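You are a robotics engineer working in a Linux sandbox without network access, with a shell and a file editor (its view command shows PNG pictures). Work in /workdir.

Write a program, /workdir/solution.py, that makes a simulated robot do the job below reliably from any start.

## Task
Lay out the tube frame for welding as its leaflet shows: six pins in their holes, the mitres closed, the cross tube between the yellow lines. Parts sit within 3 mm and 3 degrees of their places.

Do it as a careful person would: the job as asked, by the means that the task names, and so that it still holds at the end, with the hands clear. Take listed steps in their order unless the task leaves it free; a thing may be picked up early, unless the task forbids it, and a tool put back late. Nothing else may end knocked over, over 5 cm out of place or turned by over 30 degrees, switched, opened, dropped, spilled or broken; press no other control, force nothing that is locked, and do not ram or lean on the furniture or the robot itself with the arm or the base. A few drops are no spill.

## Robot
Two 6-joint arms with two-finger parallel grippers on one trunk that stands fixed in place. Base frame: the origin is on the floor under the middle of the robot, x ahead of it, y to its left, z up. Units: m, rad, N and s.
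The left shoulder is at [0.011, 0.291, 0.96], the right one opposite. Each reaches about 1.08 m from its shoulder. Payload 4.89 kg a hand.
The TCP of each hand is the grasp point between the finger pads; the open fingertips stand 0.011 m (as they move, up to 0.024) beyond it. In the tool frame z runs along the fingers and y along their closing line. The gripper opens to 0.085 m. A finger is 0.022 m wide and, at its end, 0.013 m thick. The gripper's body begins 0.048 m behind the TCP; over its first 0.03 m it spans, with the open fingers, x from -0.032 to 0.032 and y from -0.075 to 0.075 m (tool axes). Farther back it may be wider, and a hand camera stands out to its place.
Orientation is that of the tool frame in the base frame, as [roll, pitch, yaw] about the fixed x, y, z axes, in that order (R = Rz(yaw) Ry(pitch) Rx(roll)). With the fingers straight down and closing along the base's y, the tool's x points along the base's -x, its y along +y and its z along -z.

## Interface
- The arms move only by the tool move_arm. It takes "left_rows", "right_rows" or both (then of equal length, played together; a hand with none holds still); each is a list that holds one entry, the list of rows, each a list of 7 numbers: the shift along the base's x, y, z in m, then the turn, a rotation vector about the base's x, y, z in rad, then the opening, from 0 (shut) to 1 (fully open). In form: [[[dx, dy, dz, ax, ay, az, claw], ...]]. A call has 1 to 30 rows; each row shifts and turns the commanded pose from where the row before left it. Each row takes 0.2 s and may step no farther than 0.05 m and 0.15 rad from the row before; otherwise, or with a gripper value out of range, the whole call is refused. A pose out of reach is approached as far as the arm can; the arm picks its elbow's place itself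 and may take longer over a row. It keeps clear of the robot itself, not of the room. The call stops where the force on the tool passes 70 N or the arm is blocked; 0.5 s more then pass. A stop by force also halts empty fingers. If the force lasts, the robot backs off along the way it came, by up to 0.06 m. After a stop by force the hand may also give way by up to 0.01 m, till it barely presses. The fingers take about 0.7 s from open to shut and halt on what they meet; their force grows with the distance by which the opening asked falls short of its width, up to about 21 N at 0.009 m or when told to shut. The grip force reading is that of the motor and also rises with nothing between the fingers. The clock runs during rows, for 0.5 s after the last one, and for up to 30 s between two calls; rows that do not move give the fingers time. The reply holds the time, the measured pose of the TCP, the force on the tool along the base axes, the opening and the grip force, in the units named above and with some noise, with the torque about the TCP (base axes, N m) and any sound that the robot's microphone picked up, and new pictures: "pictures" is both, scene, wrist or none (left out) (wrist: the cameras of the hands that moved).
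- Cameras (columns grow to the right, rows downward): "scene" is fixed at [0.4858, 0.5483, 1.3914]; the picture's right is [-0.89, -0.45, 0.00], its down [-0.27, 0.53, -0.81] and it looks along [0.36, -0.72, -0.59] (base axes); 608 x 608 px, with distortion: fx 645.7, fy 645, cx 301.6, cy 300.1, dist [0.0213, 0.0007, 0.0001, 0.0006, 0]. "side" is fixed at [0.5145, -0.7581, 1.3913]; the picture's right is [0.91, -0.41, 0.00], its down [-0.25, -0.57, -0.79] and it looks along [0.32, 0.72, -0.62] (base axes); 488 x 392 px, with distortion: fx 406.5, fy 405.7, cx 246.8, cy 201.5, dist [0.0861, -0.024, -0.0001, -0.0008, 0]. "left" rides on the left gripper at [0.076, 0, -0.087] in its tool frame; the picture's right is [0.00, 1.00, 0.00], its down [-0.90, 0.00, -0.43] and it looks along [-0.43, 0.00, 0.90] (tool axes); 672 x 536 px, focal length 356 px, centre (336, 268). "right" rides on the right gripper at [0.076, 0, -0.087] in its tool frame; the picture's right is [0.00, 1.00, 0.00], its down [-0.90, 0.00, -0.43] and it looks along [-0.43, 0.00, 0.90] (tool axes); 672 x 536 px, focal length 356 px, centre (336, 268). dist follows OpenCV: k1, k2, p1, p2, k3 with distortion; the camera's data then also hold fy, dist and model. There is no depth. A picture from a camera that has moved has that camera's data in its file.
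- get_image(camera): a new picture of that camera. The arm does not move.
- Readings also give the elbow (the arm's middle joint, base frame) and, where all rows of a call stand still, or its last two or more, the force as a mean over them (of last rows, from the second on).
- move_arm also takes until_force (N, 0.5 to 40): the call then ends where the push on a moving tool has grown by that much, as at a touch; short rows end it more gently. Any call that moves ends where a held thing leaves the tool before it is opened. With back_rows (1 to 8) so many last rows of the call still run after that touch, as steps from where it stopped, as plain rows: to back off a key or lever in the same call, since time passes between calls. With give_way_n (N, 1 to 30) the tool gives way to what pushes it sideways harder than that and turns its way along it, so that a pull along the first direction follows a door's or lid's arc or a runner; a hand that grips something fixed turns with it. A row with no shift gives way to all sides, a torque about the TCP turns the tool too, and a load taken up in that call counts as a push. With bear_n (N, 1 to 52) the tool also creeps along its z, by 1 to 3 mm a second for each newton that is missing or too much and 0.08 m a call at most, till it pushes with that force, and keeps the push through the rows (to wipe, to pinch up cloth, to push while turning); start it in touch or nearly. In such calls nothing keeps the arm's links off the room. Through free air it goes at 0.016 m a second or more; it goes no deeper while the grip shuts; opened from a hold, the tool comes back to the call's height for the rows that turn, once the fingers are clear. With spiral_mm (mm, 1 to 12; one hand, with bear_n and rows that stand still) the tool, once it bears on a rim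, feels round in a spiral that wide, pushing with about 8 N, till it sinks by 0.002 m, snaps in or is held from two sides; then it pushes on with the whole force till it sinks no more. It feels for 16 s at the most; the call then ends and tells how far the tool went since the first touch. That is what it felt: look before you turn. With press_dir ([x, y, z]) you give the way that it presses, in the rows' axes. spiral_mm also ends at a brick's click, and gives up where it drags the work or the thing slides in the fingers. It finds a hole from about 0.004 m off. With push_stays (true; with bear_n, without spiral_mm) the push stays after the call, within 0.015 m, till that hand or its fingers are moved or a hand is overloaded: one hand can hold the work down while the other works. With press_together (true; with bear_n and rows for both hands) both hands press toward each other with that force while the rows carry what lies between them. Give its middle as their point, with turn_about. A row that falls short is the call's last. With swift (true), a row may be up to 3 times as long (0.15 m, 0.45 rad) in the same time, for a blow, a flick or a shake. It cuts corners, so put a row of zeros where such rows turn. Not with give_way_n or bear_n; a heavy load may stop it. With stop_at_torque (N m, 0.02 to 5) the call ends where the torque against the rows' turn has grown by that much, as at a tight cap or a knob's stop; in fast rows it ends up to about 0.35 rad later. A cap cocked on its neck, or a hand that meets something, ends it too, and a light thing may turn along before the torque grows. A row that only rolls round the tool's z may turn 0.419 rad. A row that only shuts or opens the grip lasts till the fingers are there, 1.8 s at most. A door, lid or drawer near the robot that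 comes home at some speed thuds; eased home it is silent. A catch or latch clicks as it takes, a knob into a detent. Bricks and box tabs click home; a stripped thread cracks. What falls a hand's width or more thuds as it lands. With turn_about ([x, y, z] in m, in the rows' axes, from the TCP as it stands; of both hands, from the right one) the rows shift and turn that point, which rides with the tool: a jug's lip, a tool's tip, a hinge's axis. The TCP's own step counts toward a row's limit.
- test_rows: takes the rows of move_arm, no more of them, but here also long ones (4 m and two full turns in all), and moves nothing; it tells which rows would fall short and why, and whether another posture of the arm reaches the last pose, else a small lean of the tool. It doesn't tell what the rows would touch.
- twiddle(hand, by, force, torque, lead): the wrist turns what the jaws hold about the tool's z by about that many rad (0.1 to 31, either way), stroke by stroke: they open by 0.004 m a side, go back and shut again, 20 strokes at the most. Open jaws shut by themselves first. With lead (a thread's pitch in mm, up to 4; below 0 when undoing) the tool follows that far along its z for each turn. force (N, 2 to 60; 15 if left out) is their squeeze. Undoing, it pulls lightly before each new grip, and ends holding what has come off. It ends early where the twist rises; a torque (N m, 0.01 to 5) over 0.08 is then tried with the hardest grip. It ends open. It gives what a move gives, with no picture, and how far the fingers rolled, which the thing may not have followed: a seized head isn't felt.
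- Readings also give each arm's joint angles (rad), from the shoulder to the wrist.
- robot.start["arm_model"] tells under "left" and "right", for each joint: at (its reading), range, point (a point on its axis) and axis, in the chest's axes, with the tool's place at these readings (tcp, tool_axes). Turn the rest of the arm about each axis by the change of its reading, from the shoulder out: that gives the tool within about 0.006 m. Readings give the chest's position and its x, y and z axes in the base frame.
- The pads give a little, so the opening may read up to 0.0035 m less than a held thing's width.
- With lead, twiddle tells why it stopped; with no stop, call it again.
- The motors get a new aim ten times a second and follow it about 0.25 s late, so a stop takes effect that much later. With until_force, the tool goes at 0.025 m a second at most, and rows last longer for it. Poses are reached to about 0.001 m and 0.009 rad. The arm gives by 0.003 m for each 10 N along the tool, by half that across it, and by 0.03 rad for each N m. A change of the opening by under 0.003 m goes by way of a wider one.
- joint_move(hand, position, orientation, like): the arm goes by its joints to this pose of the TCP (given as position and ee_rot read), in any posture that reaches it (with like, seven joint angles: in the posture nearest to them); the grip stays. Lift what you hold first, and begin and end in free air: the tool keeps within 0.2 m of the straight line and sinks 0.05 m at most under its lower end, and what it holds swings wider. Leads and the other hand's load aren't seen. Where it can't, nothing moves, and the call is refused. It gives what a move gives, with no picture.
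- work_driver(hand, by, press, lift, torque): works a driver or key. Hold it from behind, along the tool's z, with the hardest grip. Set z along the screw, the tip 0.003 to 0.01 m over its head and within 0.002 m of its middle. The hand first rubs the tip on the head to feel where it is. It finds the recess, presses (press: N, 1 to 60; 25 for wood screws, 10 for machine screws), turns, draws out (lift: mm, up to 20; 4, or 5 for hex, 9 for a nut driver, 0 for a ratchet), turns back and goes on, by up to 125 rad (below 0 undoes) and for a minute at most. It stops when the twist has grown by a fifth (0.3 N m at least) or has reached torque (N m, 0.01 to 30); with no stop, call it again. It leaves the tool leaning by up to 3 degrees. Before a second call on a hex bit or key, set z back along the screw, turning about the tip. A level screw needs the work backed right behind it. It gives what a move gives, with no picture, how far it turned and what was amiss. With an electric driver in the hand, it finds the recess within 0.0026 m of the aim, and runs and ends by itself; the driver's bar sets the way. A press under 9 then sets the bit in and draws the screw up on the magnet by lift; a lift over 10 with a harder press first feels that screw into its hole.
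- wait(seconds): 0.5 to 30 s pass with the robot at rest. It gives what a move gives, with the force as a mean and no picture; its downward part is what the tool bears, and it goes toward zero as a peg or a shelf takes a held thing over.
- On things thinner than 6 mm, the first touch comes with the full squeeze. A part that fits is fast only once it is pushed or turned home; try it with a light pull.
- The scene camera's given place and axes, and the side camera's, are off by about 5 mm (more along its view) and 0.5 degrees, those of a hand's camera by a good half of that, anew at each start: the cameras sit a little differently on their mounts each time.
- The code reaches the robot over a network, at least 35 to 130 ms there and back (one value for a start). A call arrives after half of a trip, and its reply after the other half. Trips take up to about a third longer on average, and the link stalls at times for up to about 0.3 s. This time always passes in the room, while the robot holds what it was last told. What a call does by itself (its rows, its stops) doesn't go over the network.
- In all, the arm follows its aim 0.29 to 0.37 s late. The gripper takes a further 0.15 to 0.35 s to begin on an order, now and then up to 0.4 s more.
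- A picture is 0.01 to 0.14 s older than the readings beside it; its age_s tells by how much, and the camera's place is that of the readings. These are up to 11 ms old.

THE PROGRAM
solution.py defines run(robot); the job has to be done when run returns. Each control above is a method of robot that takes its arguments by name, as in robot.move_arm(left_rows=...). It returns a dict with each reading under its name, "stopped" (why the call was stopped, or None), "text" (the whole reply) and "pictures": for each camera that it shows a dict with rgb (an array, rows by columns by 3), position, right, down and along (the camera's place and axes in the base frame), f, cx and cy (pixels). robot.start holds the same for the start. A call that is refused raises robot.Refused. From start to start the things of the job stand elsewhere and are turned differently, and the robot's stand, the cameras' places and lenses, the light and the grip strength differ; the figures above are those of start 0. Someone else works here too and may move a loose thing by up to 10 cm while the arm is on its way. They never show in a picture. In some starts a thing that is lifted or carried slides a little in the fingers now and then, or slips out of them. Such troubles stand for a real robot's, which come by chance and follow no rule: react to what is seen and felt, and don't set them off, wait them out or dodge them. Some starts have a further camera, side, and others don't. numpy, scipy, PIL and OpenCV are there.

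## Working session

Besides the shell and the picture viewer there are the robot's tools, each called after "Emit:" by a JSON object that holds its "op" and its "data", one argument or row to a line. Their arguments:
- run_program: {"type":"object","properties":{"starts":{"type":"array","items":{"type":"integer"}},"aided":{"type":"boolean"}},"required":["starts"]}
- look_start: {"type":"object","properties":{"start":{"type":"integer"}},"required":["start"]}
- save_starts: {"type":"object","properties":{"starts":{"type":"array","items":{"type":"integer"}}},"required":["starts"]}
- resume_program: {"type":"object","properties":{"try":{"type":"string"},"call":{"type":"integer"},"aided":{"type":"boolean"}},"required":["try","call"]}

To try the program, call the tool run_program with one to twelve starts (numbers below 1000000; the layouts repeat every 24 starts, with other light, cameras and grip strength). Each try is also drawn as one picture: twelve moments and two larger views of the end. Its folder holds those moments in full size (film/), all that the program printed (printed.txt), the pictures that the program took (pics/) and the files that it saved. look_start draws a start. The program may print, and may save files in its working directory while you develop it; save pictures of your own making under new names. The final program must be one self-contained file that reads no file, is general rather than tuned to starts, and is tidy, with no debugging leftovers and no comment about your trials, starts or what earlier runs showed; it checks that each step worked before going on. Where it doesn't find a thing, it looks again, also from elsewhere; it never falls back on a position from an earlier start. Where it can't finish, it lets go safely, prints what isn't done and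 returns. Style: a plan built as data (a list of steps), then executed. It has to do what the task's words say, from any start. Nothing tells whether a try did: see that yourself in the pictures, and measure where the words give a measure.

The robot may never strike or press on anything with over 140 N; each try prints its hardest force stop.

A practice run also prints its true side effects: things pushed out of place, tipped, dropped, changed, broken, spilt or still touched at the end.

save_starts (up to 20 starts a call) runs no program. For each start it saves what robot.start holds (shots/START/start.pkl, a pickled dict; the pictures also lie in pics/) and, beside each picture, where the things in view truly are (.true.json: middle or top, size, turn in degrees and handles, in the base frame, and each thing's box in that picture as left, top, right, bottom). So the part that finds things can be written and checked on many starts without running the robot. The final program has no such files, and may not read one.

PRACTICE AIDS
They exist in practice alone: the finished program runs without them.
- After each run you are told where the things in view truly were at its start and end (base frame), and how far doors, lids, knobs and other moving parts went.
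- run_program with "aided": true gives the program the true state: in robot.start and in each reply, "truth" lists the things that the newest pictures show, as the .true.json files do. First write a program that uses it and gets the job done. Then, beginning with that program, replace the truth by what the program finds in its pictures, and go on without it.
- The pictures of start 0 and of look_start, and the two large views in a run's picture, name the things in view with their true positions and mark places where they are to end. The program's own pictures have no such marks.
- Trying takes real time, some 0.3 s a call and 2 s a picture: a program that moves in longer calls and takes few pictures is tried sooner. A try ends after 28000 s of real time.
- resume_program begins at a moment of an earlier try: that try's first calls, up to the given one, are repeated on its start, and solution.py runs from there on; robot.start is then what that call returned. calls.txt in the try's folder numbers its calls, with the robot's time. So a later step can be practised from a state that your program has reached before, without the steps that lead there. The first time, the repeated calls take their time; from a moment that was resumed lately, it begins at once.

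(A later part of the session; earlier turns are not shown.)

```bash
cd /workdir; cat src/3_arm*
```

```text
# ---------------------------------------------------------------- the arm

class Hand:
    """The right hand: what it can reach, its newest reading, and `load`, the part that it holds, in its own frame."""

    def __init__(self, robot):
        self.robot = robot
        model = robot.start["arm_model"]["right"]
        pivots, axes = np.array(model["point"]), np.array(model["axis"])
        flat = pivots - np.outer(pivots @ axes[1], axes[1])
        self.shoulder = pivots[0] + robot.start["chest position"]
        self.upper_arm, self.forearm = np.linalg.norm(flat[3:5] - flat[[1, 3]], axis=1)
        self.wrist_offset = (pivots[6] - pivots[0]) @ axes[1]
        self.wrist_link = (pivots[4] - pivots[6]) @ axes[5]
        self.hand_length = (model["tcp"] - pivots[4]) @ axes[6]
        self.roll_limit = model["range"][6][1]
        self.claw, self.load = 1.0, None
        self.floor = 0.85
        self.note(robot.start)

    def note(self, reading):
        self.reading, self.opening = reading, reading["right_opening"]
        self.lift = reading.get("right_mean force", reading["right_wrist_force"])[2]
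        self.torque = np.array(reading["right_ft_torque"])
        self.tool = pose(reading["right_position"], Rotation.from_euler("xyz", reading["right_ee_rot"]).as_matrix())

    @property
    def held(self):
        """The load, in the base frame."""
        return self.load.at(self.tool @ self.load.frame)

    def hold(self, part):
        self.load = part.at(inverse(self.tool) @ part.frame)

    # ---- reach

    def joints(self, frame):
        """For a pose: the shoulder's turn, the elbow's bend, the wrist's roll and the height of the wrist's joints."""
        wrist = frame[:3, 3] - self.hand_length * frame[:3, 2] - self.shoulder
        turn = heading(wrist) - np.arcsin(self.wrist_offset / max(np.hypot(*wrist[:2]), 0.2))
        side = np.array([-np.sin(turn), np.cos(turn), 0])
        link = unit(np.cross(frame[:3, 2], side))
        inner = wrist - self.wrist_offset * side - self.wrist_link * link
        bend = (inner @ inner - self.upper_arm ** 2 - self.forearm ** 2) / (2 * self.upper_arm * self.forearm)
        roll = np.arctan2(link @ frame[:3, 1], -link @ frame[:3, 0])
        return turn, np.arccos(min(bend, 1)), roll, self.shoulder[2] + min(wrist[2], inner[2])

    def reaches(self, frame):
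        _, elbow, roll, height = self.joints(frame)
        square = abs(frame[:3, 2] @ np.cross(UP, unit(frame[:3, 3] - self.shoulder))) < 0.9
        return elbow > 0.36 and abs(roll) < self.roll_limit - 0.04 and height > self.floor - 0.035 and square

    def aloft(self, frame):
        """The pose, raised till the hand and its load are above all that lies on the bench."""
        points = hand_points(JAW_SPAN / 2)
        if self.load:
            points = np.vstack([points, self.load.corners])
        lowest = min(apply(frame, points)[:, 2].min(), frame[2, 3] - 0.05)
        return shifted(frame, UP * max(self.floor - lowest, 0))

    def line_to(self, start, end):
        """Poses along the straight way, with the wrist rolling the way round that it can."""
        (turn0, _, roll0, _), (turn1, _, roll1, _) = self.joints(start), self.joints(end)
        shift, swing = end[:3, 3] - start[:3, 3], swing_between(start[:3, 2], end[:3, 2])
        twist = abs(roll1 - roll0 - turn1 + turn0)
        stride = 0.025 if self.load else 0.04
        count = int(max(np.linalg.norm(shift) / stride, np.hypot(np.linalg.norm(swing), twist) / 0.12)) + 1
        frames = []
        for share in np.arange(1, count) / count:
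            frame = turned(shifted(start, shift * share), swing * share)
            frames.append(frame @ pose(turn=UP * (roll0 + (roll1 - roll0) * share - self.joints(frame)[2])))
        return frames + [end]

    # ---- moves

    def play(self, frames, rest=2, picture=False, **options):
        """Move through the poses, setting out from the measured one. Gives whether a touch ended the move."""
        rows = []
        for start, end in zip([self.tool] + frames, frames):
            step = np.r_[end[:3, 3] - start[:3, 3], turn_between(start, end)]
            count = int(max(np.linalg.norm(step[:3]) / 0.049, np.linalg.norm(step[3:]) / 0.149)) + 1
            rows += [[*(step / count).tolist(), self.claw]] * count
        rows += [[0.0] * 6 + [self.claw]] * rest
        for first in range(0, len(rows), 30):
            wanted = "wrist" if picture and first + 30 >= len(rows) else "none"
            self.note(self.robot.move_arm(right_rows=[rows[first:first + 30]], pictures=wanted, **options))
            stop = self.reading["stopped"] or ""
            if self.load and (self.opening < self.load.width - 0.005 or "left the tool" in stop):
                self.load = None
                raise Failed("the part slipped out of the fingers")
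            if "left the tool" in stop:
                return self.play(frames, rest, picture, **options)
            if stop and not options:
                raise Failed(f"the arm {stop}")
            if stop:
                return True
        return False

    def travel(self, end, picture=False):
        """Go up and across through free air, to this pose or to the lowest safe one above it."""
        start, end = self.aloft(self.tool), self.aloft(end)
        rise = [start, start] if start[2, 3] > self.tool[2, 3] + 0.005 else []
        self.play(rise + [self.aloft(frame) for frame in self.line_to(start, end)], picture=picture)
        if np.linalg.norm((end - self.tool)[:3, 3]) > 0.02 or np.linalg.norm(turn_between(self.tool, end)) > 0.1:
            raise Failed("the arm did not get where it was sent")

    def steer(self, end, force, step=0.005):
        """Go straight to a pose in short moves, each aimed anew. Gives whether a touch of this force came first."""
        way = end[:3, 3] - self.tool[:3, 3]
        count = max(round(np.linalg.norm(way) / step), 1)
        return any(self.play([shifted(end, -way * left / count)], until_force=force) for left in range(count)[::-1])

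    def settle(self, end, tolerance):
        """Correct the pose till it is over `end` within the tolerance, which grows with each try."""
        for tries in range(8):
            miss = max(np.abs((end - self.tool)[:2, 3]).max(), 0.1 * abs(turn_between(self.tool, end)[2]))
            if miss < tolerance * (1 + 0.2 * tries):
                return
            self.play([shifted(end, UP * 0.0015), end])

    def set_jaws(self, width, picture=False):
        self.claw = min(width / JAW_SPAN, 1.0)
        self.play([], rest=5, picture=picture)

    def park_other(self):
        """Take the left hand out of the way, to the side."""
        shift = np.array([0.42, 0.45, 1.10]) - self.robot.start["left_position"]
        count = int(np.linalg.norm(shift) / 0.045) + 1
        self.robot.move_arm(left_rows=[[[*(shift / count).tolist(), 0, 0, 0, 1]] * count])


def backed(tool, distance):
    """The pose that far out of a grip: upward, as nearly as the fingers' faces allow."""
    return shifted(tool, distance * unit(UP - tool[2, 1] * tool[:3, 1]))
```

```bash
cd /workdir; cat src/4_job*
```

```text
# ---------------------------------------------------------------- choosing a grip

def pin_holds():
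    """From above for an upright pin, and ever more from the side, with the finger tips just past its axis."""
    options = [(cost, pose(turn=attitude(0, lean * DEG))) for cost, lean in ((0, 35), (2, 39), (2, 30))]
    for lean, shallow in itertools.product(np.array([45, 55, 65, 75, 90, 105, 120, 135, 150]) * DEG, (0, 0.003)):
        axes = attitude(0, lean)
        past = (0.0105 - FINGER_WIDTH / 2 * abs(np.cos(lean))) / np.sin(lean) - shallow
        depth = min(PIN_HEAD - 0.004 - past * np.cos(lean) - FINGER_WIDTH / 2 * np.sin(lean), 0.016)
        cost = 3 + 2 * abs(lean - 55 * DEG) + 600 * shallow
        options.append((cost, pose(-UP * depth - (FINGER_TIP - past) * axes[:, 2], axes)))
    return options


def tube_holds(tube):
    """Across the tube with the pads over its middle, best with the camera right above a shorter tube's end."""
    options, best_lean = [], 18 if tube.kind == "long" else 5
    for side, lean, gap, offset in itertools.product((0, np.pi), (-30, -19, -7, 5, 11, 18, 24, 30, 38, 46),
                                                     (0.003, 0.007), (0, 0.022, -0.022, 0.04, -0.04)):
        cost = abs(lean - best_lean) / 8 + 3 * (lean < 0) + 500 * (gap - 0.003) + 200 * abs(offset)
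        axes = attitude(0, lean * DEG)
        height = gap - TUBE_SIDE / 2 - FINGER_TIP * axes[2, 2] + FINGER_WIDTH / 2 * abs(axes[0, 2])
        hold = pose((offset - 0.016 * axes[0, 2], 0, height), axes)
        options.append((cost, rolled(tube.roll) @ pose(turn=UP * side) @ hold))
    return options


def holds(part):
    """Ways to hold a part, the cheapest first: (cost, the tool's pose in the part's frame)."""
    return sorted(pin_holds() if part.kind == "pin" else tube_holds(part), key=lambda option: option[0])


def alike(kind, frame):
    """The poses in which a part is placed just as at `frame`: (cost, pose)."""
    if kind == "pin":
        turns = [UP * angle * DEG for angle in range(0, 360, 10)]
    else:
        turns = [(0, 0, 0), (0, np.pi, 0)] + [UP * np.pi, (np.pi, 0, 0)] * (kind == "cross")
    return [(0, frame @ pose(turn=turn)) for turn in turns]


def graspable(part):
    """The poses as which a part may be gripped; the closing jaws take out a small turn: (cost, pose)."""
    if part.kind == "pin":
        return alike("pin", part.frame)
    return [(abs(angle) / 4, turned(part.frame, UP * angle * DEG)) for angle in (0, 4, -4, 8, -8)]


def roomiest(tube, others):
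    """The pose close to a tube's in which it keeps best clear of the others, seen from above."""
    shifts, options = level_grid((-0.006, -0.006), (0.0061, 0.0061), 0, 0.00025).reshape(-1, 3), []
    for angle in np.arange(-5, 6) * DEG:
        askew = tube.at(turned(tube.frame, UP * angle))
        sides = np.vstack([ring(8) @ part.frame[:3, :3].T for part in (tube, askew)])
        reach = (askew.corners @ sides.T).max(0) + shifts @ sides.T
        costs = 2 * np.linalg.norm(shifts, axis=1) + 0.1 * abs(angle)
        for other in others:
            costs += np.exp(-((other.corners @ sides.T).min(0) - reach).max(1) / 0.0006)
        options.append((costs.min(), shifted(askew.frame, shifts[costs.argmin()])))
    return min(options, key=lambda option: option[0])[1]


def sits_at(part, goal):
    """Whether a part is in this place, with a good margin."""
    miss = inverse(goal) @ part.frame
    if part.kind == "pin":
        return part.level and np.linalg.norm(miss[:3, 3]) < 0.003
    facing = abs(miss[1, 1]) if part.kind == "cross" else miss[1, 1]
    limits = (0.0023, 0.0013 if part.kind == "long" else 0.0018, 0.002)
    return (np.abs(miss[:3, 3]) < limits).all() and abs(miss[0, 0]) > np.cos(1.3 * DEG) and facing > 0.98


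# ---------------------------------------------------------------- what is where

class Bench:
    """The plate, the pin block and the parts, as last seen."""

    def __init__(self, plate):
        self.plate, self.level = plate, plate[2, 3] - PLATE_SIZE[2]
        self.block, self.parts = None, []

    def goal(self, target):
        if target in HOLES:
            return self.plate @ pose(HOLES[target] + UP * PIN_HEAD)
        x, y, turn = SLOTS[target]
        return self.plate @ pose((x, y, TUBE_SIDE / 2), UP * turn * DEG)

    def does(self, part, step):
        kind, target = step
        return part.kind == kind and sits_at(part, self.goal(target))

    def open_steps(self, plan):
        return [step for step in plan if not any(self.does(part, step) for part in self.parts)]

    def spare(self):
        return [part for part in self.parts if not any(self.does(part, step) for step in PLAN)]

    def missing(self):
        """The kinds of which not all are accounted for."""
        wanted, known = [kind for kind, _ in PLAN], [part.kind for part in self.parts]
        return [kind for kind in ("pin", *TUBE_LENGTH) if known.count(kind) < wanted.count(kind)]

    def obstacles(self, but):
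        plate = (self.plate @ pose(-UP * PLATE_SIZE[2] / 2), PLATE_SIZE / 2)
        top = (pose(UP * (self.level - 1)), np.array([9, 9, 1]))
        block = [] if self.block is None else [(self.block, BLOCK_SIZE / 2)]
        return [top, plate] + block + [box for part in self.parts if part is not but for box in part.boxes]

    def way_out(self, part):
        """The level direction in which a part soonest has room round it."""
        bottom = part.corners[:, 2].min()
        walls = [(frame, half) for frame, half in self.obstacles(part) if frame[2, 3] + half[2] > bottom + 0.006]
        home = apply(self.plate, (0, 0 if bottom > self.plate[2, 3] - 0.006 else -0.25, 0))

        def room(way):
            gaps = np.array([clearance(part.spine + step * way, walls) for step in (0.01, 0.02)]).clip(None, 0.04)
            return gaps.mean() + min(gaps.min(), part.width / 2) + 0.002 * way @ unit(home - part.place)

        return max(ring(24), key=room)

    def headroom(self):
        """The height above which nothing is in the way."""
        return max([self.plate[2, 3] + PIN_HEAD] + [part.corners[:, 2].max() for part in self.parts]) + 0.014

    def rests(self, part):
        """Free places in which to put a part down for a while: (cost, pose). A tube that lies on its side
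        is laid across the two front pins, so that there is room for a finger under it."""
        if part.kind == "pin":
            spots = itertools.product((-0.025, -0.075, 0.025), (0, -0.05, 0.05), (180, 135, 225, 90, 270))
            options = [(abs(yaw - 180) / 45 + 10 * abs(y) + 10 * abs(x + 0.025),
                        pose((x, y, PIN_RADIUS), attitude(yaw * DEG, 90 * DEG)) @ pose(UP * PIN_HEAD / 2))
                       for x, y, yaw in spots]
        elif part.roll % 2:
            middle = (HOLES["B1"] + HOLES["E1"]) / 2 + UP * (PIN_HEAD + TUBE_SIDE / 2)
            options = [(abs(tilt) / 5, pose(middle, UP * yaw * DEG) @ pose(turn=(tilt * DEG, 0, 0)))
                       for yaw in (90, -90) for tilt in (15, -15, 22, -22)]
        else:
            spots = itertools.product(np.arange(-0.46, -0.2, 0.02), (0, 180))
            options = [(-3 * y, pose((-0.03, y, TUBE_SIDE / 2 - PLATE_SIZE[2]), UP * yaw * DEG)) for y, yaw in spots]
        options = [(cost, self.plate @ frame) for cost, frame in options]
        unturned = [(cost + 20, pose(frame[:3, 3] + UP * 0.01, part.frame[:3, :3])) for cost, frame in options]
        others = np.vstack([other.spine for other in self.parts if other is not part] + [np.zeros(3)])
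        room = 0.014 if part.roll % 2 else 0.039
        return [(cost, same) for cost, frame in options + unturned for _, same in alike(part.kind, frame)
                if np.linalg.norm(part.at(frame).spine[:, None] - others, axis=-1).min() > room]

    # ---- seeing

    def yellows(self, but=None):
        """The corners of the yellow lines and of the known pins."""
        lines = [apply(self.plate, box_points(line)) for line in YELLOW_LINES]
        return lines + [part.corners for part in self.parts if part.kind == "pin" and part is not but]

    def refit(self, views, part):
        """The part as these views show it, at the height and tilt that it had; None if it is not there."""
        if part.kind == "pin" and not part.level:
            return fit_fallen_pin(views, part, self.yellows(part), flat=True)
        if part.kind == "pin":
            return fit_upright_pin(views, part.frame)
        joined = any(np.linalg.norm(part.place - self.goal(target)[:3, 3]) < 0.005 for target in SLOTS)
        reaches = (4, 2.5, 1.5) if len(views) > 1 else (7, 4, 2.5, 1.5)
        found = fit_tube(views, part, (0, 1, 5), reaches, "none" if joined else "in sight")
        return found if found.score > 0.55 else None

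    def rested(self, views, part):
        """The part, laid exactly level if it is about level on the bench, the plate or the pins."""
        if part.level:
            return part
        middle = part.boxes[0][0]
        if part.kind == "pin":
            tilt = swing_between(middle[:3, 2], middle[:3, 2] * [1, 1, 0])
        else:
            tilt = swing_between((middle @ rolled(part.roll))[:3, 2], UP)
        gaps = np.array([self.level, self.plate[2, 3], self.plate[2, 3] + PIN_HEAD]) + part.width / 2 - middle[2, 3]
        gap = gaps[np.abs(gaps).argmin()]
        if np.linalg.norm(tilt) > 20 * DEG or abs(gap) > 0.005:
            return part
        flat = self.refit(views, part.at(shifted(turned(middle, tilt), UP * gap) @ inverse(middle) @ part.frame))
        return flat if flat and flat.score > part.score - 0.04 else part

    def add(self, views, found):
        for part in sorted(found, key=lambda part: -part.score):
            if part.kind in self.missing() and not any(part.overlaps(other) for other in self.parts):
                self.parts.append(self.rested(views, part))

    def follow(self, views, part):
        """The part as these views show it, or None if it is gone. A pin is in its hole till that is seen empty."""
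        views = [view for view in views if view.sees(part.spine).mean() > 0.7 and view.scale(part.place) > 600]
        if len(views) < 2:
            return part
        if part.kind != "pin" or not part.level:
            return self.refit(views, part)
        if still_stands(views, part):
            return part
        hole = shifted(part.frame, -UP * PIN_HEAD)
        hidden = part not in self.spare() and all(open_hole(view, hole, 0.002) is None for view in views)
        return part if hidden else None

    def update(self, views, spot):
        """Check the known parts that these views show, then look in them for the missing ones."""
        self.parts = list(filter(None, [self.follow(views, part) for part in self.parts]))
        if "pin" in self.missing():
            for level in (self.level + BLOCK_SIZE[2], self.plate[2, 3]):
                self.add(views, find_upright_pins(views, level + PIN_HEAD))
            self.place_block()
        if "pin" in self.missing():
            self.add(views, find_fallen_pins(views, spot, self.level, self.yellows()))
        for level in (self.level, self.plate[2, 3], None):
            kinds = [kind for kind in self.missing() if kind != "pin"]
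            if not kinds:
                break
            if level is None:
                lines = sloping_lines(views, self.level + TUBE_SIDE + np.arange(-0.003, 0.09, 0.003))
            else:
                lines = level_lines(views, level + TUBE_SIDE)
            pieces = strips(views, lines, [tube for tube in self.parts if tube.kind != "pin"])
            self.add(views, find_tubes(views, pieces, kinds, range(6) if level is None else (0, 1, 5)))

    def place_block(self):
        """Work out where the pin block is from the row of pins in it."""
        top = self.level + BLOCK_SIZE[2] + PIN_HEAD
        row = np.array([pin.place for pin in self.parts if pin.kind == "pin" and pin.level and abs(pin.place[2] - top) < 1e-3])
        if len(row) == 6:
            along = np.linalg.svd(row - row.mean(0))[2][0]
            self.block = pose(row.mean(0) - UP * (PIN_HEAD + BLOCK_SIZE[2] / 2), UP * heading(along))


# ---------------------------------------------------------------- the job

class Job:
    """The steps that look at the bench and change it."""

    def __init__(self, robot):
        self.hand, self.fix, self.bench = Hand(robot), np.zeros(9), None

    # ---- looking

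    def view(self):
        return View(self.hand.reading["pictures"]["right"], self.hand.tool, self.hand.opening, self.fix)

    def look(self, point, offset, yaw=340):
        """A picture of a point from this offset, or from as near to there as the arm reaches."""
        homeward = unit((self.hand.shoulder - point) * [1, 1, 0])
        for back, turn in itertools.product(np.arange(0, 0.5, 0.02), (0, -12, -24, -36)):
            eye = point + offset + back * homeward
            frame = pose(eye, attitude((yaw + turn) * DEG, 0))
            frame = turned(frame, swing_between(frame[:3, :3] @ SIGHT, point - eye)) @ pose(-CAMERA[:3, 3])
            if self.hand.reaches(self.hand.aloft(frame)):
                self.hand.travel(frame, picture=True)
                return self.view()
        raise Failed("no view of that place is within reach")

    def locate_plate(self):
        """Find the plate, and calibrate the hand's camera on its holes."""
        self.hand.park_other()
        for lookout in LOOKOUTS:
            self.hand.travel(pose(lookout, attitude(np.pi, 0)), picture=True)
            views = [self.view()]
            plate = find_plate(views[0])
            if plate is None:
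                continue
            self.hand.floor = Bench(plate).headroom()
            views += [self.look(apply(plate, point), offset, yaw) for point, offset, yaw in CALIBRATION_VIEWS]
            plate, fix, agreed = calibrate(views, plate)
            if agreed:
                self.fix, self.bench = fix, Bench(plate)
                return
        raise Failed("the fixture plate was not found")

    def search(self, near=None):
        """Look round, first near the given place, till every part is accounted for."""
        bench = self.bench
        spots = [(apply(bench.plate, (x, y, 0)), height) for x, y, height in SEARCH_SPOTS]
        if near is not None:
            near = apply(bench.plate, apply(inverse(bench.plate), near).clip(*WORK_AREA))
            spots = [(near, 0.28)] + sorted(spots, key=lambda spot: np.linalg.norm(spot[0] - near))
        self.hand.claw = 1.0
        for spot, height in spots:
            aim = spot - np.array([0.16, 0, 0]) * height
            bench.update([self.look(aim, height * standpoint + spot - aim) for standpoint in STANDPOINTS], spot)
            self.hand.floor = bench.headroom()
            if not bench.missing():
                return

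    # ---- planning

    def best_pose(self, part, frames, hold, shut=False):
        """Of these (cost, pose) for a part, the cheapest for a hand that holds it so: (cost, pose)."""
        hand, options = self.hand, []
        points, boxes = hand_points(0 if shut else part.width + JAW_PLAY), self.bench.obstacles(part)
        roll_now = hand.joints(hand.tool)[2]
        for cost, frame in frames:
            tool = frame @ hold
            if hand.reaches(tool) and apply(tool, points)[:, 2].min() > self.bench.level:
                above = hand.aloft(tool)
                _, elbow, roll, _ = hand.joints(above)
                if hand.reaches(above):
                    options.append((cost + 4 * max(0.7 - elbow, 0) + 0.3 * abs(roll - roll_now), frame))
        best = (np.inf, None)
        for cost, frame in sorted(options, key=lambda option: option[0]):
            if cost < best[0]:
                tool = frame @ hold
                gap = clearance(apply(tool, points), boxes).min()
                if gap > 0.001:
                    gap = min(gap, clearance(apply(backed(tool, 0.02), points), boxes).min())
                cost += np.inf if gap < 0.001 else 1500 * max(0.0028 - gap, 0) + 200 * max(0.006 - gap, 0)
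                best = min(best, (cost, frame), key=lambda option: option[0])
        return best

    def best_grip(self, part, ends):
        """The cheapest way to take a part to one of these (cost, pose): (cost, hold, tool pose to pick it)."""
        best = (np.inf, None, None)
        for cost, hold in holds(part):
            if cost < best[0]:
                pick_cost, frame = self.best_pose(part, graspable(part), hold)
                if cost + pick_cost < best[0]:
                    cost += pick_cost + self.best_pose(part, ends, hold)[0]
                    best = min(best, (cost, hold, frame @ hold), key=lambda option: option[0])
        return best

    # ---- handling

    def pick(self, part, ends):
        """Take a part so that it can go to one of these (cost, pose). Gives whether there was a grip for that."""
        hand, bench = self.hand, self.bench
        _, hold, tool = self.best_grip(part, ends)
        if hold is None:
            return False
        grip = inverse(part.frame) @ tool
        hand.claw = (part.width + JAW_PLAY) / JAW_SPAN
        hand.travel(backed(tool, 0.035), picture=True)
        bench.parts.remove(part)
        for distance in (0.035, 0.008):
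            part = bench.refit([self.view()], part)
            if part is None:
                raise Failed("the part is no longer where it was")
            if hand.play([backed(part.frame @ grip, distance)], picture=distance > 0.01, until_force=8):
                raise Failed("the fingers met something on their way down")
        hand.steer(part.frame @ grip, 8)
        if np.linalg.norm((part.frame @ grip - hand.tool)[:3, 3]) > 0.004:
            raise Failed("the fingers met something on their way down")
        hand.set_jaws(0, picture=True)
        if abs(hand.opening - part.width) > 0.003:
            hand.set_jaws(hand.opening + JAW_PLAY)
            raise Failed("the jaws did not close on the part")
        frame = inverse(hand.tool) @ part.frame @ grip @ inverse(hold)
        frame = turned(frame, swing_between(frame[:3, :3] @ hold[:3, 1], (0, 1, 0)))
        hand.load = part.at(shifted(frame, (0, -part.at(frame).boxes[0][0][1, 3], 0)))
        if part.kind != "pin":
            hand.hold(fit_tube([self.view()], hand.held, (0, 1, 5), (7, 4, 2.5, 1.5)))
        hand.steer(shifted(hand.tool, UP * 0.025), 15, step=0.012)
        return True

    def check_hold(self):
        """See whether the load has slid or turned in the fingers."""
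        hand, view, held = self.hand, self.view(), self.hand.held
        if held.kind == "pin":
            if unit(view.eye - held.place) @ held.frame[:3, 2] > np.cos(15 * DEG):
                hand.hold(fit_top(view, held.frame) or held)
            return
        pads = hand.tool @ pose(UP * 0.012)
        starts = [pads @ pose(turn=(0, angle * DEG, 0)) @ inverse(pads) @ held.frame for angle in (0, 12, -12, 24, -24)]
        fits = [fit_tube([view], held.at(start), (0, 1, 2, 4, 5), (12, 7, 4, 2.5, 1.5)) for start in starts]
        best = max(fits, key=lambda fit: fit.score - 0.15 * np.linalg.norm(turn_between(held.frame, fit.frame)))
        if np.linalg.norm(turn_between(held.frame, best.frame)) < 4.5 * DEG and abs(best.place - held.place)[2] < 0.004:
            best = fit_tube([view], held, (0, 1, 5), (7, 4, 2.5, 1.5))
        hand.hold(best)

    def carry(self, ends):
        """Take the load to above the best of these (cost, pose). Gives that pose."""
        hold = inverse(self.hand.load.frame)
        _, frame = self.best_pose(self.hand.load, ends, hold)
        if frame is None:
            raise Failed("the hand cannot get the part there")
        self.hand.travel(frame @ hold, picture=True)
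        return frame

    def release(self):
        """Open the jaws and draw the hand back. Gives the part as it was held."""
        hand, part = self.hand, self.hand.held
        hand.load = None
        hand.set_jaws(part.width + JAW_PLAY + 0.012 * abs(hand.tool[2, 1]))
        hand.play([backed(hand.tool, 0.035)])
        hand.travel(hand.tool, picture=True)
        return part

    def seat_pin(self, goal):
        """Push the held pin into its hole, feeling round for it if need be. Gives whether it went in."""
        hand = self.hand
        tool = goal @ inverse(hand.load.frame)
        above = shifted(tool, UP * (PIN_SHANK + 0.006))
        if not hand.play([above], until_force=6):
            hand.settle(above, 0.0007)
            hand.play([shifted(tool, -UP * 0.008)], until_force=12)
        if hand.tool[2, 3] > tool[2, 3] + 0.6 * PIN_SHANK:
            hand.play([], rest=3, bear_n=12, spiral_mm=7, press_dir=(-UP).tolist())
        for force in (12, 20):
            if 0.0015 < hand.tool[2, 3] - tool[2, 3] < 0.6 * PIN_SHANK:
                hand.play([shifted(hand.tool, -UP * 0.02)], until_force=force)
        return hand.tool[2, 3] < tool[2, 3] + 0.008

    def seat_tube(self, goal):
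        """Lower the held tube into its slot, moving it away from an end that catches. Gives whether it went in."""
        hand = self.hand
        entry = roomiest(hand.load.at(goal), self.bench.parts)
        tool, height, aside = entry @ inverse(hand.load.frame), PIN_HEAD + 0.010, 0.0
        hand.play([shifted(tool, UP * height)], until_force=4)
        hand.settle(shifted(tool, UP * height), 0.0007)
        lift, torque = hand.lift, hand.torque
        for _ in range(30):
            caught = hand.lift > lift + 1.1
            if hand.tool[2, 3] < tool[2, 3] + (0.008 if caught else 0.002):
                hand.play([shifted(hand.tool, -UP * 0.014)], until_force=8)
                return True
            if caught:
                aside += 0.0008 * np.sign((hand.torque - torque) @ entry[:3, 1])
            else:
                height -= 0.003
            if abs(aside) > 0.005:
                break
            hand.play([shifted(tool, UP * height + aside * entry[:3, 0])], rest=3)
        return False

    def true_up(self, goal):
        """Slide the held tube, which lies on the plate, to its exact place."""
        hand = self.hand
        hand.play([], picture=True)
        held = hand.held
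        lying = turned(held.frame, swing_between(held.frame[:3, 2], goal[:3, 2]))
        lying = held.at(shifted(lying, UP * (goal[2, 3] - lying[2, 3])))
        hand.hold(fit_tube([self.view()], lying, (0, 1, 5), (7, 4, 2.5, 1.5)))
        tool = goal @ inverse(hand.load.frame)
        if np.linalg.norm((tool - hand.tool)[:2, 3]) > 0.005:
            hand.play([shifted(partway(hand.tool, tool, 0.7), UP * 0.001)])
        hand.settle(tool, 0.0004)

    def put(self, goal):
        """Put the load in its place, and see that it is there."""
        hand, kind = self.hand, self.hand.load.kind
        seat = self.seat_pin if kind == "pin" else self.seat_tube
        for _ in range(3):
            self.carry(alike(kind, goal))
            self.check_hold()
            _, goal = self.best_pose(hand.load, alike(kind, goal), inverse(hand.load.frame))
            if goal is None:
                raise Failed("the part has turned too far in the fingers")
            hand.travel(goal @ inverse(hand.load.frame))
            if seat(goal):
                break
        else:
            raise Failed("the part does not go in")
        if kind != "pin":
            self.true_up(goal)
        part = self.release().at(goal)
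        found = self.bench.refit([self.view()], part)
        self.bench.parts.append(found or part)
        if not found or not sits_at(found, goal):
            raise Failed("the part does not sit where it should")

    def put_aside(self, rests):
        """Put the load down in the best of these (cost, pose), and look where it has come to lie."""
        hand = self.hand
        tool = self.carry(rests) @ inverse(hand.load.frame)
        if not hand.play([shifted(tool, UP * 0.012)], until_force=4):
            hand.steer(shifted(tool, -UP * 0.006), 4)
        self.search(self.release().place)

    def let_go(self):
        """Put down what is held, if anything, and raise the hand."""
        hand = self.hand
        if hand.load:
            _, rest = self.best_pose(hand.load, self.bench.rests(hand.held), inverse(hand.load.frame))
            try:
                if rest is not None:
                    hand.travel(rest @ inverse(hand.load.frame))
                hand.play([shifted(hand.tool, UP * (self.bench.level - hand.tool[2, 3]))], until_force=4)
                self.release()
            except Failed as why:
                print(why)
        hand.play([backed(hand.tool, 0.03)])
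        hand.travel(hand.tool)

    def drag(self, part):
        """Press on a part with the shut fingers and draw it a little way toward more room. A pin rolls half as far."""
        hand, way = self.hand, self.bench.way_out(part)
        top = part.boxes[0][0][:3, 3] + UP * part.width / 2
        frames = [(abs(lean) / 8 + 500 * lead, pose(top + lead * way, attitude(yaw * DEG, lean * DEG)))
                  for yaw in range(0, 360, 10) for lean in (0, 12, -12, 24, 36, 48) for lead in (0, 0.003, 0.006)]
        tips = pose(-UP * FINGER_TIP)
        _, frame = self.best_pose(part, frames, tips, shut=True)
        if frame is None:
            raise Failed("the fingers cannot get at the part")
        hand.claw = 0.0
        hand.travel(frame @ tips)
        hand.play([shifted(frame @ tips, UP * 0.015)], until_force=4)
        hand.steer(shifted(frame @ tips, -UP * 0.006), 3, step=0.01)
        steps = np.linspace(0.1, 1, 10) * (0.022 if part.kind == "pin" else 0.03)
        hand.play([shifted(hand.tool, step * way) for step in steps], bear_n=6, press_dir=(-UP).tolist())
        hand.play([shifted(hand.tool, UP * 0.03)])
        self.search(part.place)

    def lay(self, kind, target):
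        """Make one move toward a step: put a part in its place, or else move one that is in the way or lies badly."""
        bench, goal = self.bench, self.bench.goal(target)
        spare, awkward = bench.spare(), []
        for part in sorted(spare, key=lambda part: np.linalg.norm(part.place - goal[:3, 3])):
            if part.kind == kind:
                in_the_way = [other for other in spare
                              if other is not part and (other.covers(part) or other.covers(part.at(goal)))]
                if not in_the_way and self.pick(part, alike(kind, goal)):
                    return self.put(goal)
                awkward.append(max(in_the_way or [part], key=lambda other: other.place[2]))
        if not awkward:
            raise Failed(f"no {kind} part was found")
        rests = bench.rests(awkward[0])
        if self.pick(awkward[0], rests):
            return self.put_aside(rests)
        return self.drag(awkward[0])

    def complete(self, plan):
        """Work at the first open step of the plan till none is left. After a mishap, look round first."""
        mishap = None
        for _ in range(12):
            try:
                if mishap is not None:
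                    self.let_go()
                    self.search(mishap)
                steps, mishap = self.bench.open_steps(plan), None
                if not steps:
                    return
                self.lay(*steps[0])
            except Failed as why:
                print(f"Looking again, because {why}.")
                mishap = self.hand.tool[:3, 3]
        raise Failed("a step keeps going wrong")

    def check_all(self):
        """Look the whole layout over, and mend what is out of place."""
        for _ in range(3):
            self.search(self.bench.plate[:3, 3])
            if not self.bench.open_steps(PLAN):
                return
            self.complete(PLAN)


def run(robot):
    job = Job(robot)
    try:
        job.locate_plate()
        job.search()
        for count in range(len(PLAN)):
            job.complete(PLAN[:count + 1])
        job.check_all()
    except (Failed, robot.Refused) as why:
        print(f"Giving up, because {why}.")
        with contextlib.suppress(Failed, robot.Refused):
            job.let_go()
    left = job.bench.open_steps(PLAN) if job.bench else PLAN
    print("Not done: " + ", ".join(f"{kind} at {target}" for kind, target in left) if left else "The frame is laid out.")
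```

```bash
cd /workdir; cat src/2_vision*
```

```text
# ---------------------------------------------------------------- vision

class View:
    """A picture from the hand at `tool`. `fix` corrects the camera's place, axes, focal length and centre."""

    def __init__(self, picture, tool, opening, fix):
        self.picture, self.tool, self.opening = picture, tool, opening
        self.rgb = picture["rgb"].astype(np.float32)
        self.correct(fix)
        self.open = np.ones(self.rgb.shape[:2], np.float32)
        for box in gripper_boxes(opening):
            corners = self.pixels(apply(tool, box_points(box)))
            cv2.fillConvexPoly(self.open, cv2.convexHull(corners.round().astype(np.int32)), 0)
        self.open = cv2.erode(self.open, np.ones((5, 5)), borderValue=0)
        self.tone = np.sqrt(self.rgb + 8)
        soft = cv2.GaussianBlur(self.tone, (0, 0), 1.0)
        self.slopes = [cv2.Sobel(soft, -1, dx, 1 - dx, scale=1 / 8) for dx in (1, 0)]

    def brass(self):
        return ndimage.binary_fill_holes(is_brass(cv2.GaussianBlur(self.rgb, (0, 0), 0.7))) * self.open

    def scale(self, point):
        """Pixels to the metre at a point."""
        return self.focal / max((point - self.eye) @ self.frame[:3, 2], 0.05)

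    def correct(self, fix):
        self.frame = self.tool @ CAMERA @ pose(fix[:3], fix[3:6])
        self.eye = self.frame[:3, 3]
        self.focal = self.picture["f"] * (1 + fix[6])
        self.centre = np.array([self.picture["cx"], self.picture["cy"]]) + fix[7:9]
        return self

    def pixels(self, points):
        local = (points - self.eye) @ self.frame[:3, :3]
        return local[..., :2] / np.maximum(local[..., 2:], 1e-3) * self.focal + self.centre

    def points(self, pixels, level):
        """Where the rays of these pixels meet the given height."""
        flat = (np.asarray(pixels, float) - self.centre) / self.focal
        rays = np.concatenate([flat, np.ones_like(flat[..., :1])], -1) @ self.frame[:3, :3].T
        return self.eye + rays * (level - self.eye[2]) / np.minimum(rays[..., 2:], -0.05)

    @staticmethod
    def read(image, pixels, mode=cv2.INTER_LINEAR):
        grid = pixels.reshape(-1, pixels.shape[-2], 2).astype(np.float32)
        return cv2.remap(image, grid, None, mode).reshape(pixels.shape[:-1] + image.shape[2:])

    def colours(self, points):
        return self.read(self.rgb, self.pixels(points), cv2.INTER_CUBIC)

    def sees(self, points):
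        return self.read(self.open, self.pixels(points)) > 0.99

    def across(self, points, tangents):
        """The pixels of edge points, and the edges' unit normals in the picture."""
        pixels = self.pixels(points)
        along = self.pixels(points + 1e-4 * tangents) - pixels
        along /= np.linalg.norm(along, axis=-1, keepdims=True) + 1e-12
        return pixels, along[..., ::-1] * [1, -1]

    def edge_strength(self, points, tangents):
        """From 0 to 1: how clearly an edge runs through each point along its tangent."""
        pixels, normals = self.across(points, tangents)
        gx, gy = (self.read(slope, pixels) for slope in self.slopes)
        step = np.linalg.norm(gx * normals[..., :1] + gy * normals[..., 1:], axis=-1)
        askew = np.linalg.norm(gx * normals[..., 1:] - gy * normals[..., :1], axis=-1)
        step = np.maximum(step - askew, 0)
        return step / (step + 0.25)


def is_brass(rgb):
    red, green, blue = np.moveaxis(rgb, -1, 0)
    return np.minimum(red, green) - blue > 0.2 * np.maximum(red, green) + 5


def is_steel(rgb):
    return (rgb[..., 1] < 1.09 * rgb[..., 0] + 3) & (rgb.max(-1) > 45) & ~is_brass(rgb)


def peak(values):
    """The place of each row's highest value, finer than a whole step, and that value."""
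    rows = np.arange(len(values))
    index = values[:, 1:-1].argmax(1) + 1
    before, top, after = (values[rows, index + k] for k in (-1, 0, 1))
    shift = 0.5 * (before - after) / np.minimum(before - 2 * top + after, -1e-9)
    return index + np.clip(shift, -1, 1), np.where(top >= np.maximum(before, after), top, 0)


def fit_circle(view, frame, radius, reach, sign):
    """The circle near `frame`'s origin, in its plane, at which the red rises (sign 1) or falls outward.

    Gives its middle, its radius and the share of its rim that was found, or None."""
    spokes, step = ring(36), 1e-4
    radii = radius + np.arange(-reach, reach, step)
    points = apply(frame, spokes[:, None] * radii[:, None])
    slope = sign * ndimage.gaussian_filter1d(view.colours(points)[..., 0], 3, axis=1, order=1)
    index, height = peak(slope)
    rim = spokes * (radii[0] + index * step)[:, None]
    seen = view.sees(apply(frame, rim))
    rim = rim[(height > 0.25) & seen, :2]
    if len(rim) < 14:
        return None
    fit = least_squares(lambda x: np.linalg.norm(rim - x[:2], axis=1) - x[2], [0, 0, radius],
                        loss="cauchy", f_scale=2e-4, x_scale=1e-3)
    return apply(frame, [fit.x[0], fit.x[1], 0]), fit.x[2], (np.abs(fit.fun) < 4e-4).sum() / max(seen.sum(), 28)


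# ---- the plate

def find_plate(view):
    """The plate's pose (origin in the middle of its top) from its grid of holes, or None."""
    step, holes = 0.002, np.array(list(HOLES.values()))
    best, best_score = None, 0.42
    for level in np.arange(0.72, 0.85, 0.01):
        grid = level_grid((0.4, -0.7), (1.2, 0.7), level, step)
        red = np.log(view.colours(grid)[..., 0].clip(0) + 12)
        around = cv2.morphologyEx(red, cv2.MORPH_CLOSE, np.ones((13, 13)))
        dark = cv2.GaussianBlur(np.minimum(around - red, 1.0), (0, 0), 1.5)
        dark -= cv2.GaussianBlur(dark, (0, 0), 8)
        padded = np.pad(dark, 90)
        for yaw in np.arange(-45, 45, 2) * DEG:
            cells = (apply(pose(turn=UP * yaw), holes)[:, :2] / step).round().astype(int) + 90
            score = sum(padded[i:i + dark.shape[0], j:j + dark.shape[1]] for i, j in cells) / len(cells)
            if score.max() > best_score:
                best_score = score.max()
                best = pose(grid[np.unravel_index(score.argmax(), score.shape)], UP * yaw)
    return best


def open_hole(view, frame, reach):
    """The middle of the plate's hole near `frame`, or None if its rim does not show clearly."""
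    found = fit_circle(view, frame, HOLE_RADIUS, reach, 1)
    return found[0] if found and found[2] > 0.8 and abs(found[1] - HOLE_RADIUS) < 7e-4 else None


def hole_pixels(view, plate, reach):
    """The holes whose rims show clearly: their places on the plate and in the picture."""
    shifts = level_grid((-0.016, -0.016), (0.016, 0.016), 0, 0.0005).reshape(-1, 1, 3)
    insides = np.vstack([hole + ring(8) * 0.9 * HOLE_RADIUS for hole in HOLES.values()])
    plate = shifted(plate, shifts[view.colours(apply(plate, insides) + shifts)[..., 0].sum(1).argmin(), 0])
    places, pixels = [], []
    for hole in HOLES.values():
        middle = open_hole(view, plate @ pose(hole), reach)
        if middle is not None:
            places.append(hole)
            pixels.append(view.pixels(middle))
    return np.reshape(places, (-1, 3)), np.reshape(pixels, (-1, 2))


def calibrate(views, plate):
    """Fit the plate's pose and the hand camera's correction to the holes in several views.

    Gives both, and whether every view agrees with them."""
    fix, spread = np.zeros(9), np.array([0.004] * 3 + [0.006] * 3 + [0.006, 1.5, 1.5])

    def misses(x):
        return [(view.correct(x[4:]).pixels(apply(pose(x[:3], UP * x[3]), places)) - pixels).ravel()
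                for view, (places, pixels) in zip(views, seen)]

    for reach in (0.006, 0.004, 0.002):
        seen = [hole_pixels(view.correct(fix), plate, reach) for view in views]
        x = least_squares(lambda x: np.concatenate(misses(x) + [0.4 * x[4:] / spread]),
                          np.r_[plate[:3, 3], heading(plate[:, 0]), fix], loss="soft_l1", f_scale=0.3, x_scale="jac").x
        plate, fix = pose(x[:3], UP * x[3]), x[4:]
    return plate, fix, all(len(row) >= 12 and np.median(np.abs(row)) < 0.7 for row in misses(x))


# ---- pins

def fit_top(view, frame):
    """The pin whose round top is near `frame`, or None."""
    for reach in (0.006, 0.003):
        found = fit_circle(view, frame, PIN_RADIUS - 0.001, reach, -1)
        if found is None:
            return None
        middle, radius, share = found
        frame = pose(middle, frame[:3, :3])
    rim = apply(frame, ring(24)[:, None] * np.array([0.010, 0.0115, 0.0125])[:, None])
    brass = is_brass(view.colours(rim)).any(1).mean()
    return Part("pin", frame, share) if share > 0.45 and brass > 0.3 and 0.0105 < radius < 0.0139 else None


def fit_upright_pin(views, frame):
    """The upright pin near `frame` on which the views agree, or None."""
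    pins = [pin for pin in (fit_top(view, frame) for view in views) if pin]
    if len(pins) < min(len(views), 2):
        return None
    places = np.array([pin.place for pin in pins])
    middle = np.median(places, 0)
    agreed = np.linalg.norm(places - middle, axis=1) < 0.002
    return Part("pin", pose(middle), agreed.mean()) if agreed.sum() >= min(len(views), 2) else None


def find_upright_pins(views, level):
    """The upright pins with their tops at this height."""
    pins = []
    for view in views:
        scale = view.focal / (view.eye[2] - level)
        bright = cv2.GaussianBlur(view.rgb[..., 0] * view.brass, (0, 0), 0.007 * scale)
        tops = (bright == ndimage.maximum_filter(bright, int(0.025 * scale))) & (bright > 50)
        guesses = [fit_top(view, pose(view.points([column, row], level))) for row, column in np.argwhere(tops)]
        pins += [fit_upright_pin(views, guess.frame) for guess in guesses if guess]
    return [pin for pin in pins if pin]


def still_stands(views, pin):
    """Whether the views show brass where an upright pin's head should be."""
    points = apply(pin.frame, np.vstack([ring(12) * 0.008 - UP * depth for depth in (0.002, 0.015)]))
    seen = sum(view.sees(points).sum() for view in views)
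    return sum(view.read(view.brass, view.pixels(points)).sum() for view in views) > 0.5 * seen


def fill_hull(canvas, pixels, value):
    cv2.fillConvexPoly(canvas, cv2.convexHull((pixels * 16).astype(np.int32)), value, shift=4)


def pin_outline(size, pixels):
    """A square mask of a pin, from the pixels of its corners."""
    top, shoulder, tip = pixels.reshape(3, -1, 2)
    neck = shoulder.mean(0) + (shoulder - shoulder.mean(0)) * HOLE_RADIUS / PIN_RADIUS
    canvas = np.zeros((size, size), np.uint8)
    for rims in ((top, shoulder), (neck, tip)):
        fill_hull(canvas, np.vstack(rims), 1)
    return canvas


def outline_matcher(views, near, yellows):
    """A function that tells, from 0 to 1, how well a pin's outline matches the brass near a place.

    `yellows` holds the corners of other things of that colour, which are left out of account."""
    size, windows = 160, []
    for view in views:
        zoom = size / (0.1 * view.scale(near))
        corner = view.pixels(near) - size / 2 / zoom
        grid = corner + np.stack(np.meshgrid(np.arange(size), np.arange(size)), -1) / zoom
        free = (view.read(view.open, grid) > 0.5).astype(np.uint8)
        brass = view.read(view.brass, grid)
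        brass = cv2.morphologyEx(brass, cv2.MORPH_CLOSE, cv2.getStructuringElement(cv2.MORPH_ELLIPSE, (9, 9)))
        for corners in yellows:
            fill_hull(free, (view.pixels(corners) - corner) * zoom, 0)
        windows.append((view, corner, zoom, free, brass * free))

    def match(pin):
        both = either = 1e-6
        for view, corner, zoom, free, brass in windows:
            inside = pin_outline(size, (view.pixels(pin.corners) - corner) * zoom) & free
            shared = brass[inside > 0].sum()
            both, either = both + shared, either + inside.sum() + brass.sum() - shared
        return both / either

    return match


def fit_fallen_pin(views, pin, yellows, flat):
    """A pin in any attitude near where it was thought to be, or None. With `flat` its height and tilt are kept."""
    head = pin.boxes[0][0]
    match = outline_matcher(views, head[:3, 3] - 0.005 * head[:3, 2], yellows)
    moves = np.eye(6)[[0, 1, 5]]
    if not flat:
        moves = np.vstack([moves, np.eye(6)[2], np.r_[0, 0, 0, unit(np.cross(UP, head[:3, 2]))]])

    def moved(x):
        change = x @ moves * np.repeat([0.003, 0.15], 3)
        return pin.at(turned(shifted(head, change[:3]), change[3:]) @ pose(UP * PIN_HEAD / 2))

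    x = np.zeros(len(moves))
    for size in (1, -0.4):
        simplex = x + size * np.eye(len(x) + 1, len(x), -1)
        x = minimize(lambda x: -match(moved(x)), x, method="Nelder-Mead",
                     options={"initial_simplex": simplex, "xatol": 0.03, "fatol": 1e-3}).x
    found = Part("pin", moved(x).frame, match(moved(x)))
    return found if found.score > 0.68 else None


def find_fallen_pins(views, spot, bench, yellows):
    """The pins that lie or stand in any way within 0.3 m of a spot and show whole in two views at least."""
    levels = bench + np.arange(0.01, 0.11, 0.005)
    grid = np.stack([level_grid(spot - 0.3, spot + 0.3, level, 0.005) for level in levels])
    brass = np.sort([view.read(cv2.GaussianBlur(view.brass, (0, 0), 0.007 * view.scale(spot)), view.pixels(grid))
                     for view in views], 0)
    brass = 0.8 * brass[-2] + 0.2 * brass[0]
    pins = []
    for place in grid[(brass == ndimage.maximum_filter(brass, 7)) & (brass > 0.5)]:
        if any(np.ptp(corners[:, 2]) > 0 and np.linalg.norm(place - corners.mean(0)) < 0.022 for corners in yellows):
            continue
        match = outline_matcher(views, place, yellows)
        guesses = [Part("pin", pose(place, attitude(yaw * DEG, lean * DEG)) @ pose(UP * 0.021))
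                   for lean in (3, 30, 60, 90, 120, 150, 177) for yaw in range(0, 360, 20)]
        guesses = sorted(guesses, key=match)[-2:]
        guesses += [pin.at(pin.frame @ pose(-UP * (PIN_HEAD + PIN_SHANK), (np.pi, 0, 0))) for pin in guesses]
        fitted = filter(None, (fit_fallen_pin(views, guess, yellows, flat=False) for guess in guesses))
        pins += sorted(fitted, key=lambda pin: pin.score)[-1:]
    return [pin for pin in pins if sum(view.sees(pin.corners).mean() > 0.9 for view in views) > 1]


# ---- tubes

@functools.lru_cache(maxsize=None)
def tube_outline(kind, roll, spacing):
    """Points round a tube's uppermost face, the same points on the face underneath, their tangents,
    and the number of their edge (0 and 2: the sides; 1 and 3: the ends), all in the tube's frame."""
    half, slant = TUBE_SIDE / 2 - TUBE_BEVEL, 0 if kind == "cross" else 1
    middle = TUBE_LENGTH[kind] / 2 - slant * TUBE_SIDE / 2 - 1.6 * TUBE_BEVEL * np.hypot(1, slant)
    faces = []
    for z in (TUBE_SIDE / 2, -TUBE_SIDE / 2):
        corners = apply(rolled(roll), [(-1, -half, z), (1, -half, z), (1, half, z), (-1, half, z)])
        corners[:, 0] *= middle - slant * corners[:, 1]
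        faces.append(corners)
    starts, ways = np.array(faces), np.roll(faces, -1, 1) - faces
    lengths = np.linalg.norm(ways[0], axis=1)
    steps = [np.linspace(0.003, length - 0.003, max(int(length / spacing), 8)) / length for length in lengths]
    edges = np.concatenate([np.full(len(shares), edge) for edge, shares in enumerate(steps)])
    top, foot = starts[:, edges] + np.concatenate(steps)[:, None] * ways[:, edges]
    return top, foot, (ways[0] / lengths[:, None])[edges], edges


def tube_edges(views, tube, shifts):
    """For each shift of a tube: how clearly each of its four edges shows (nan if hidden),
    and how much of its top looks like plain steel."""
    top, foot, tangents, edges = tube_outline(tube.kind, tube.roll, 0.010)
    middle = (top[edges == 0] + top[edges == 2][::-1][:1]) / 2
    middle[:, 0] = 0.8 * top[edges == 0, 0]
    top, foot, middle = (apply(tube.frame, points) + shifts[:, None] for points in (top, foot, middle))
    tangents = tangents @ tube.frame[:3, :3].T
    outward = np.cross(tangents, (tube.frame @ rolled(tube.roll))[:3, 2])
    groups = np.eye(4)[edges]
    sums, counts, steel, looked = 0, 0, 0, 1e-6
    for view in views:
        upper, lower = view.edge_strength(top, tangents), view.edge_strength(foot, tangents)
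        facing = (outward * (view.eye - top)).sum(-1) > 0
        strength = np.where(facing, 0.65 * np.maximum(upper, lower) + 0.35 * np.minimum(upper, lower), upper)
        seen = view.sees(top)
        sums, counts = sums + (strength * seen) @ groups, counts + seen @ groups
        colour, seen = view.colours(middle), view.sees(middle)
        plain = is_steel(colour) * (1 - view.edge_strength(middle, tube.frame[:3, 0]) ** 2)
        steel, looked = steel + (plain * seen).sum(1), looked + seen.sum(1)
    needed = np.where([1, 0, 1, 0], groups.sum(0) * (len(views) > 1), 0) + 4
    return np.where(counts >= needed, sums / np.maximum(counts, 1), np.nan), steel / looked


def tube_score(views, tube, shifts=np.zeros((1, 3)), ends="both"):
    """From 0 to 1: how well a tube matches at each shift. Of its `ends`, "both", those "in sight" or "none" count."""
    edges, steel = tube_edges(views, tube, shifts)
    enough = np.isfinite(edges if ends == "both" else edges[:, ::2]).all(1)
    edges = np.where(enough[:, None], edges[:, ::2] if ends == "none" else edges, 0)
    return steel * (np.nanmean(edges, 1) + np.nanmin(edges, 1)) / 2


def fit_tube(views, tube, free, reaches=(4, 2.5, 1.5), ends="in sight"):
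    """Fit the edges of a tube's uppermost face, looking so many pixels aside in each round.

    `free` lists which of the shifts (0 to 2) and turns (3 to 5) in that face's axes may change."""
    points, _, tangents, edges = tube_outline(tube.kind, tube.roll, 0.004)
    frame, free, roll = tube.frame, list(free), rolled(tube.roll)

    def moved(x):
        change = np.zeros(6)
        change[free] = x
        return frame @ roll @ pose(change[:3], change[3:]) @ roll.T

    for reach in reaches:
        steps, found = np.arange(-reach - 1, reach + 1.01, 0.25), []
        for view in views:
            pixels, normals = view.across(apply(frame, points), tangents @ frame[:3, :3].T)
            profile = view.read(view.rgb, pixels[:, None] + steps[:, None] * normals[:, None], cv2.INTER_CUBIC)
            slope = np.linalg.norm(ndimage.gaussian_filter1d(profile, 2.5, axis=1, order=1), axis=-1)
            index, height = peak(slope * np.exp(-0.5 * (steps / (1.5 * reach)) ** 2))
            good = (height > 0.6) & view.sees(apply(frame, points))
            edge = pixels + (steps[0] + 0.25 * index)[:, None] * normals
            found.append((view, good, edge[good], normals[good]))

        def misses(x):
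            there = apply(moved(x), points)
            rows = [((view.pixels(there[good]) - edge) * normals).sum(1) * np.where(edges[good] % 2, 1.5, 1)
                    for view, good, edge, normals in found]
            return np.concatenate(rows + [x * 20])

        frame = moved(least_squares(misses, np.zeros(len(free)), loss="cauchy", f_scale=reach / 3, x_scale=1e-3).x)
    return Part(tube.kind, frame, tube_score(views, tube.at(frame), ends=ends)[0])


def straight_edges(view):
    """The ends, in pixels, of the long straight edges in a view."""
    detector = cv2.createLineSegmentDetector()
    found = [detector.detect(image.clip(0, 255).astype(np.uint8))[0]
             for image in (view.rgb[..., 0], 128 + 3 * (view.rgb[..., 0] - view.rgb[..., 1]))]
    lines = np.vstack([lines.reshape(-1, 2, 2) for lines in found if lines is not None] or [np.zeros((0, 2, 2))])
    lines = lines[np.linalg.norm(lines[:, 1] - lines[:, 0], axis=1) > 28]
    return [line for line in lines if view.read(view.open, line.mean(0)[None]).min() > 0.99]


def level_lines(views, level):
    """The straight edges of the views, taken to lie at one height."""
    return [view.points(line, level) for view in views for line in straight_edges(view)]


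def sloping_lines(views, levels):
    """The straight edges of the views, with their ends at the heights at which the other views show them too."""
    shares, lines = np.linspace(0.05, 0.95, 8)[:, None], []
    for view in views:
        for line in straight_edges(view):
            ends = np.array([view.points(line, level) for level in levels])
            starts, ways = ends[:, None, None, 0], ends[None, :, None, 1] - ends[:, None, None, 0]
            points = starts + shares * ways
            others = [other for other in views if other is not view]
            strength = sum(other.edge_strength(points, 10 * ways).sum(-1) for other in others)
            strength /= np.maximum(sum(other.sees(points).sum(-1) for other in others), len(shares))
            strength *= np.abs(ways[..., 0, 2]) < 0.6 * np.linalg.norm(ways[..., 0, :], axis=-1)
            tops = np.argwhere((strength == ndimage.maximum_filter(strength, 5)) & (strength > 0.55))
            lines += [(ends[i, 0], ends[j, 1]) for i, j in sorted(tops, key=lambda top: strength[tuple(top)])[-4:]]
    return lines


def strips(views, lines, known):
    """The likeliest poses for a piece of a further tube that has one of these lines as an upper edge."""
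    pieces = []
    for start, end in lines:
        along = unit(end - start)
        across = unit(np.cross(UP, along))
        axes = np.column_stack([along, across, np.cross(along, across)])
        for side in (-1, 1):
            piece = Part("cross", pose((start + end) / 2, axes) @ pose(np.array([0, side, -1]) * TUBE_SIDE / 2))
            middle = apply(piece.frame, np.outer([-1, 0, 1], [0.01, 0, 0]) + UP * TUBE_SIDE / 2)
            if any(is_steel(view.colours(middle)).all() for view in views):
                piece.score = tube_score(views, piece, np.outer([-0.04, 0, 0.04], along), ends="none").max()
                pieces.append(piece)
    best = []
    for piece in sorted(pieces, key=lambda piece: -piece.score):
        ends = apply(piece.frame, [(-0.03, 0, 0), (0.03, 0, 0)])
        repeats = any(np.abs(apply(inverse(other.frame), ends)[:, 1:]).max() < 0.003
                      and np.linalg.norm(other.place - piece.place) < 0.12 for other in best + known)
        if piece.score > 0.45 and not repeats and len(best) < 40:
            best.append(piece)
    return best


def find_tubes(views, pieces, kinds, free):
    """The tubes of these kinds that run through the pieces, with any face uppermost."""
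    slides, guesses = np.arange(-0.11, 0.11, 0.0015), []
    for piece, kind in itertools.product(pieces, kinds):
        shifts = np.outer(slides, piece.frame[:3, 0])
        for roll in (0, 2, 1, -1) if kind != "cross" else (0,):
            tube = Part(kind, piece.frame @ (pose(turn=UP * np.pi) if roll == 2 else rolled(-roll)))
            score = tube_score(views, tube, shifts)
            guesses.append(Part(kind, shifted(tube.frame, shifts[score.argmax()]), score.max()))
    guesses = sorted(guesses, key=lambda tube: -tube.score)[:20]
    tubes = [fit_tube(views, guess, free, ends="both") for guess in guesses if guess.score > 0.35]
    return [tube for tube in tubes if tube.score > 0.58]
```

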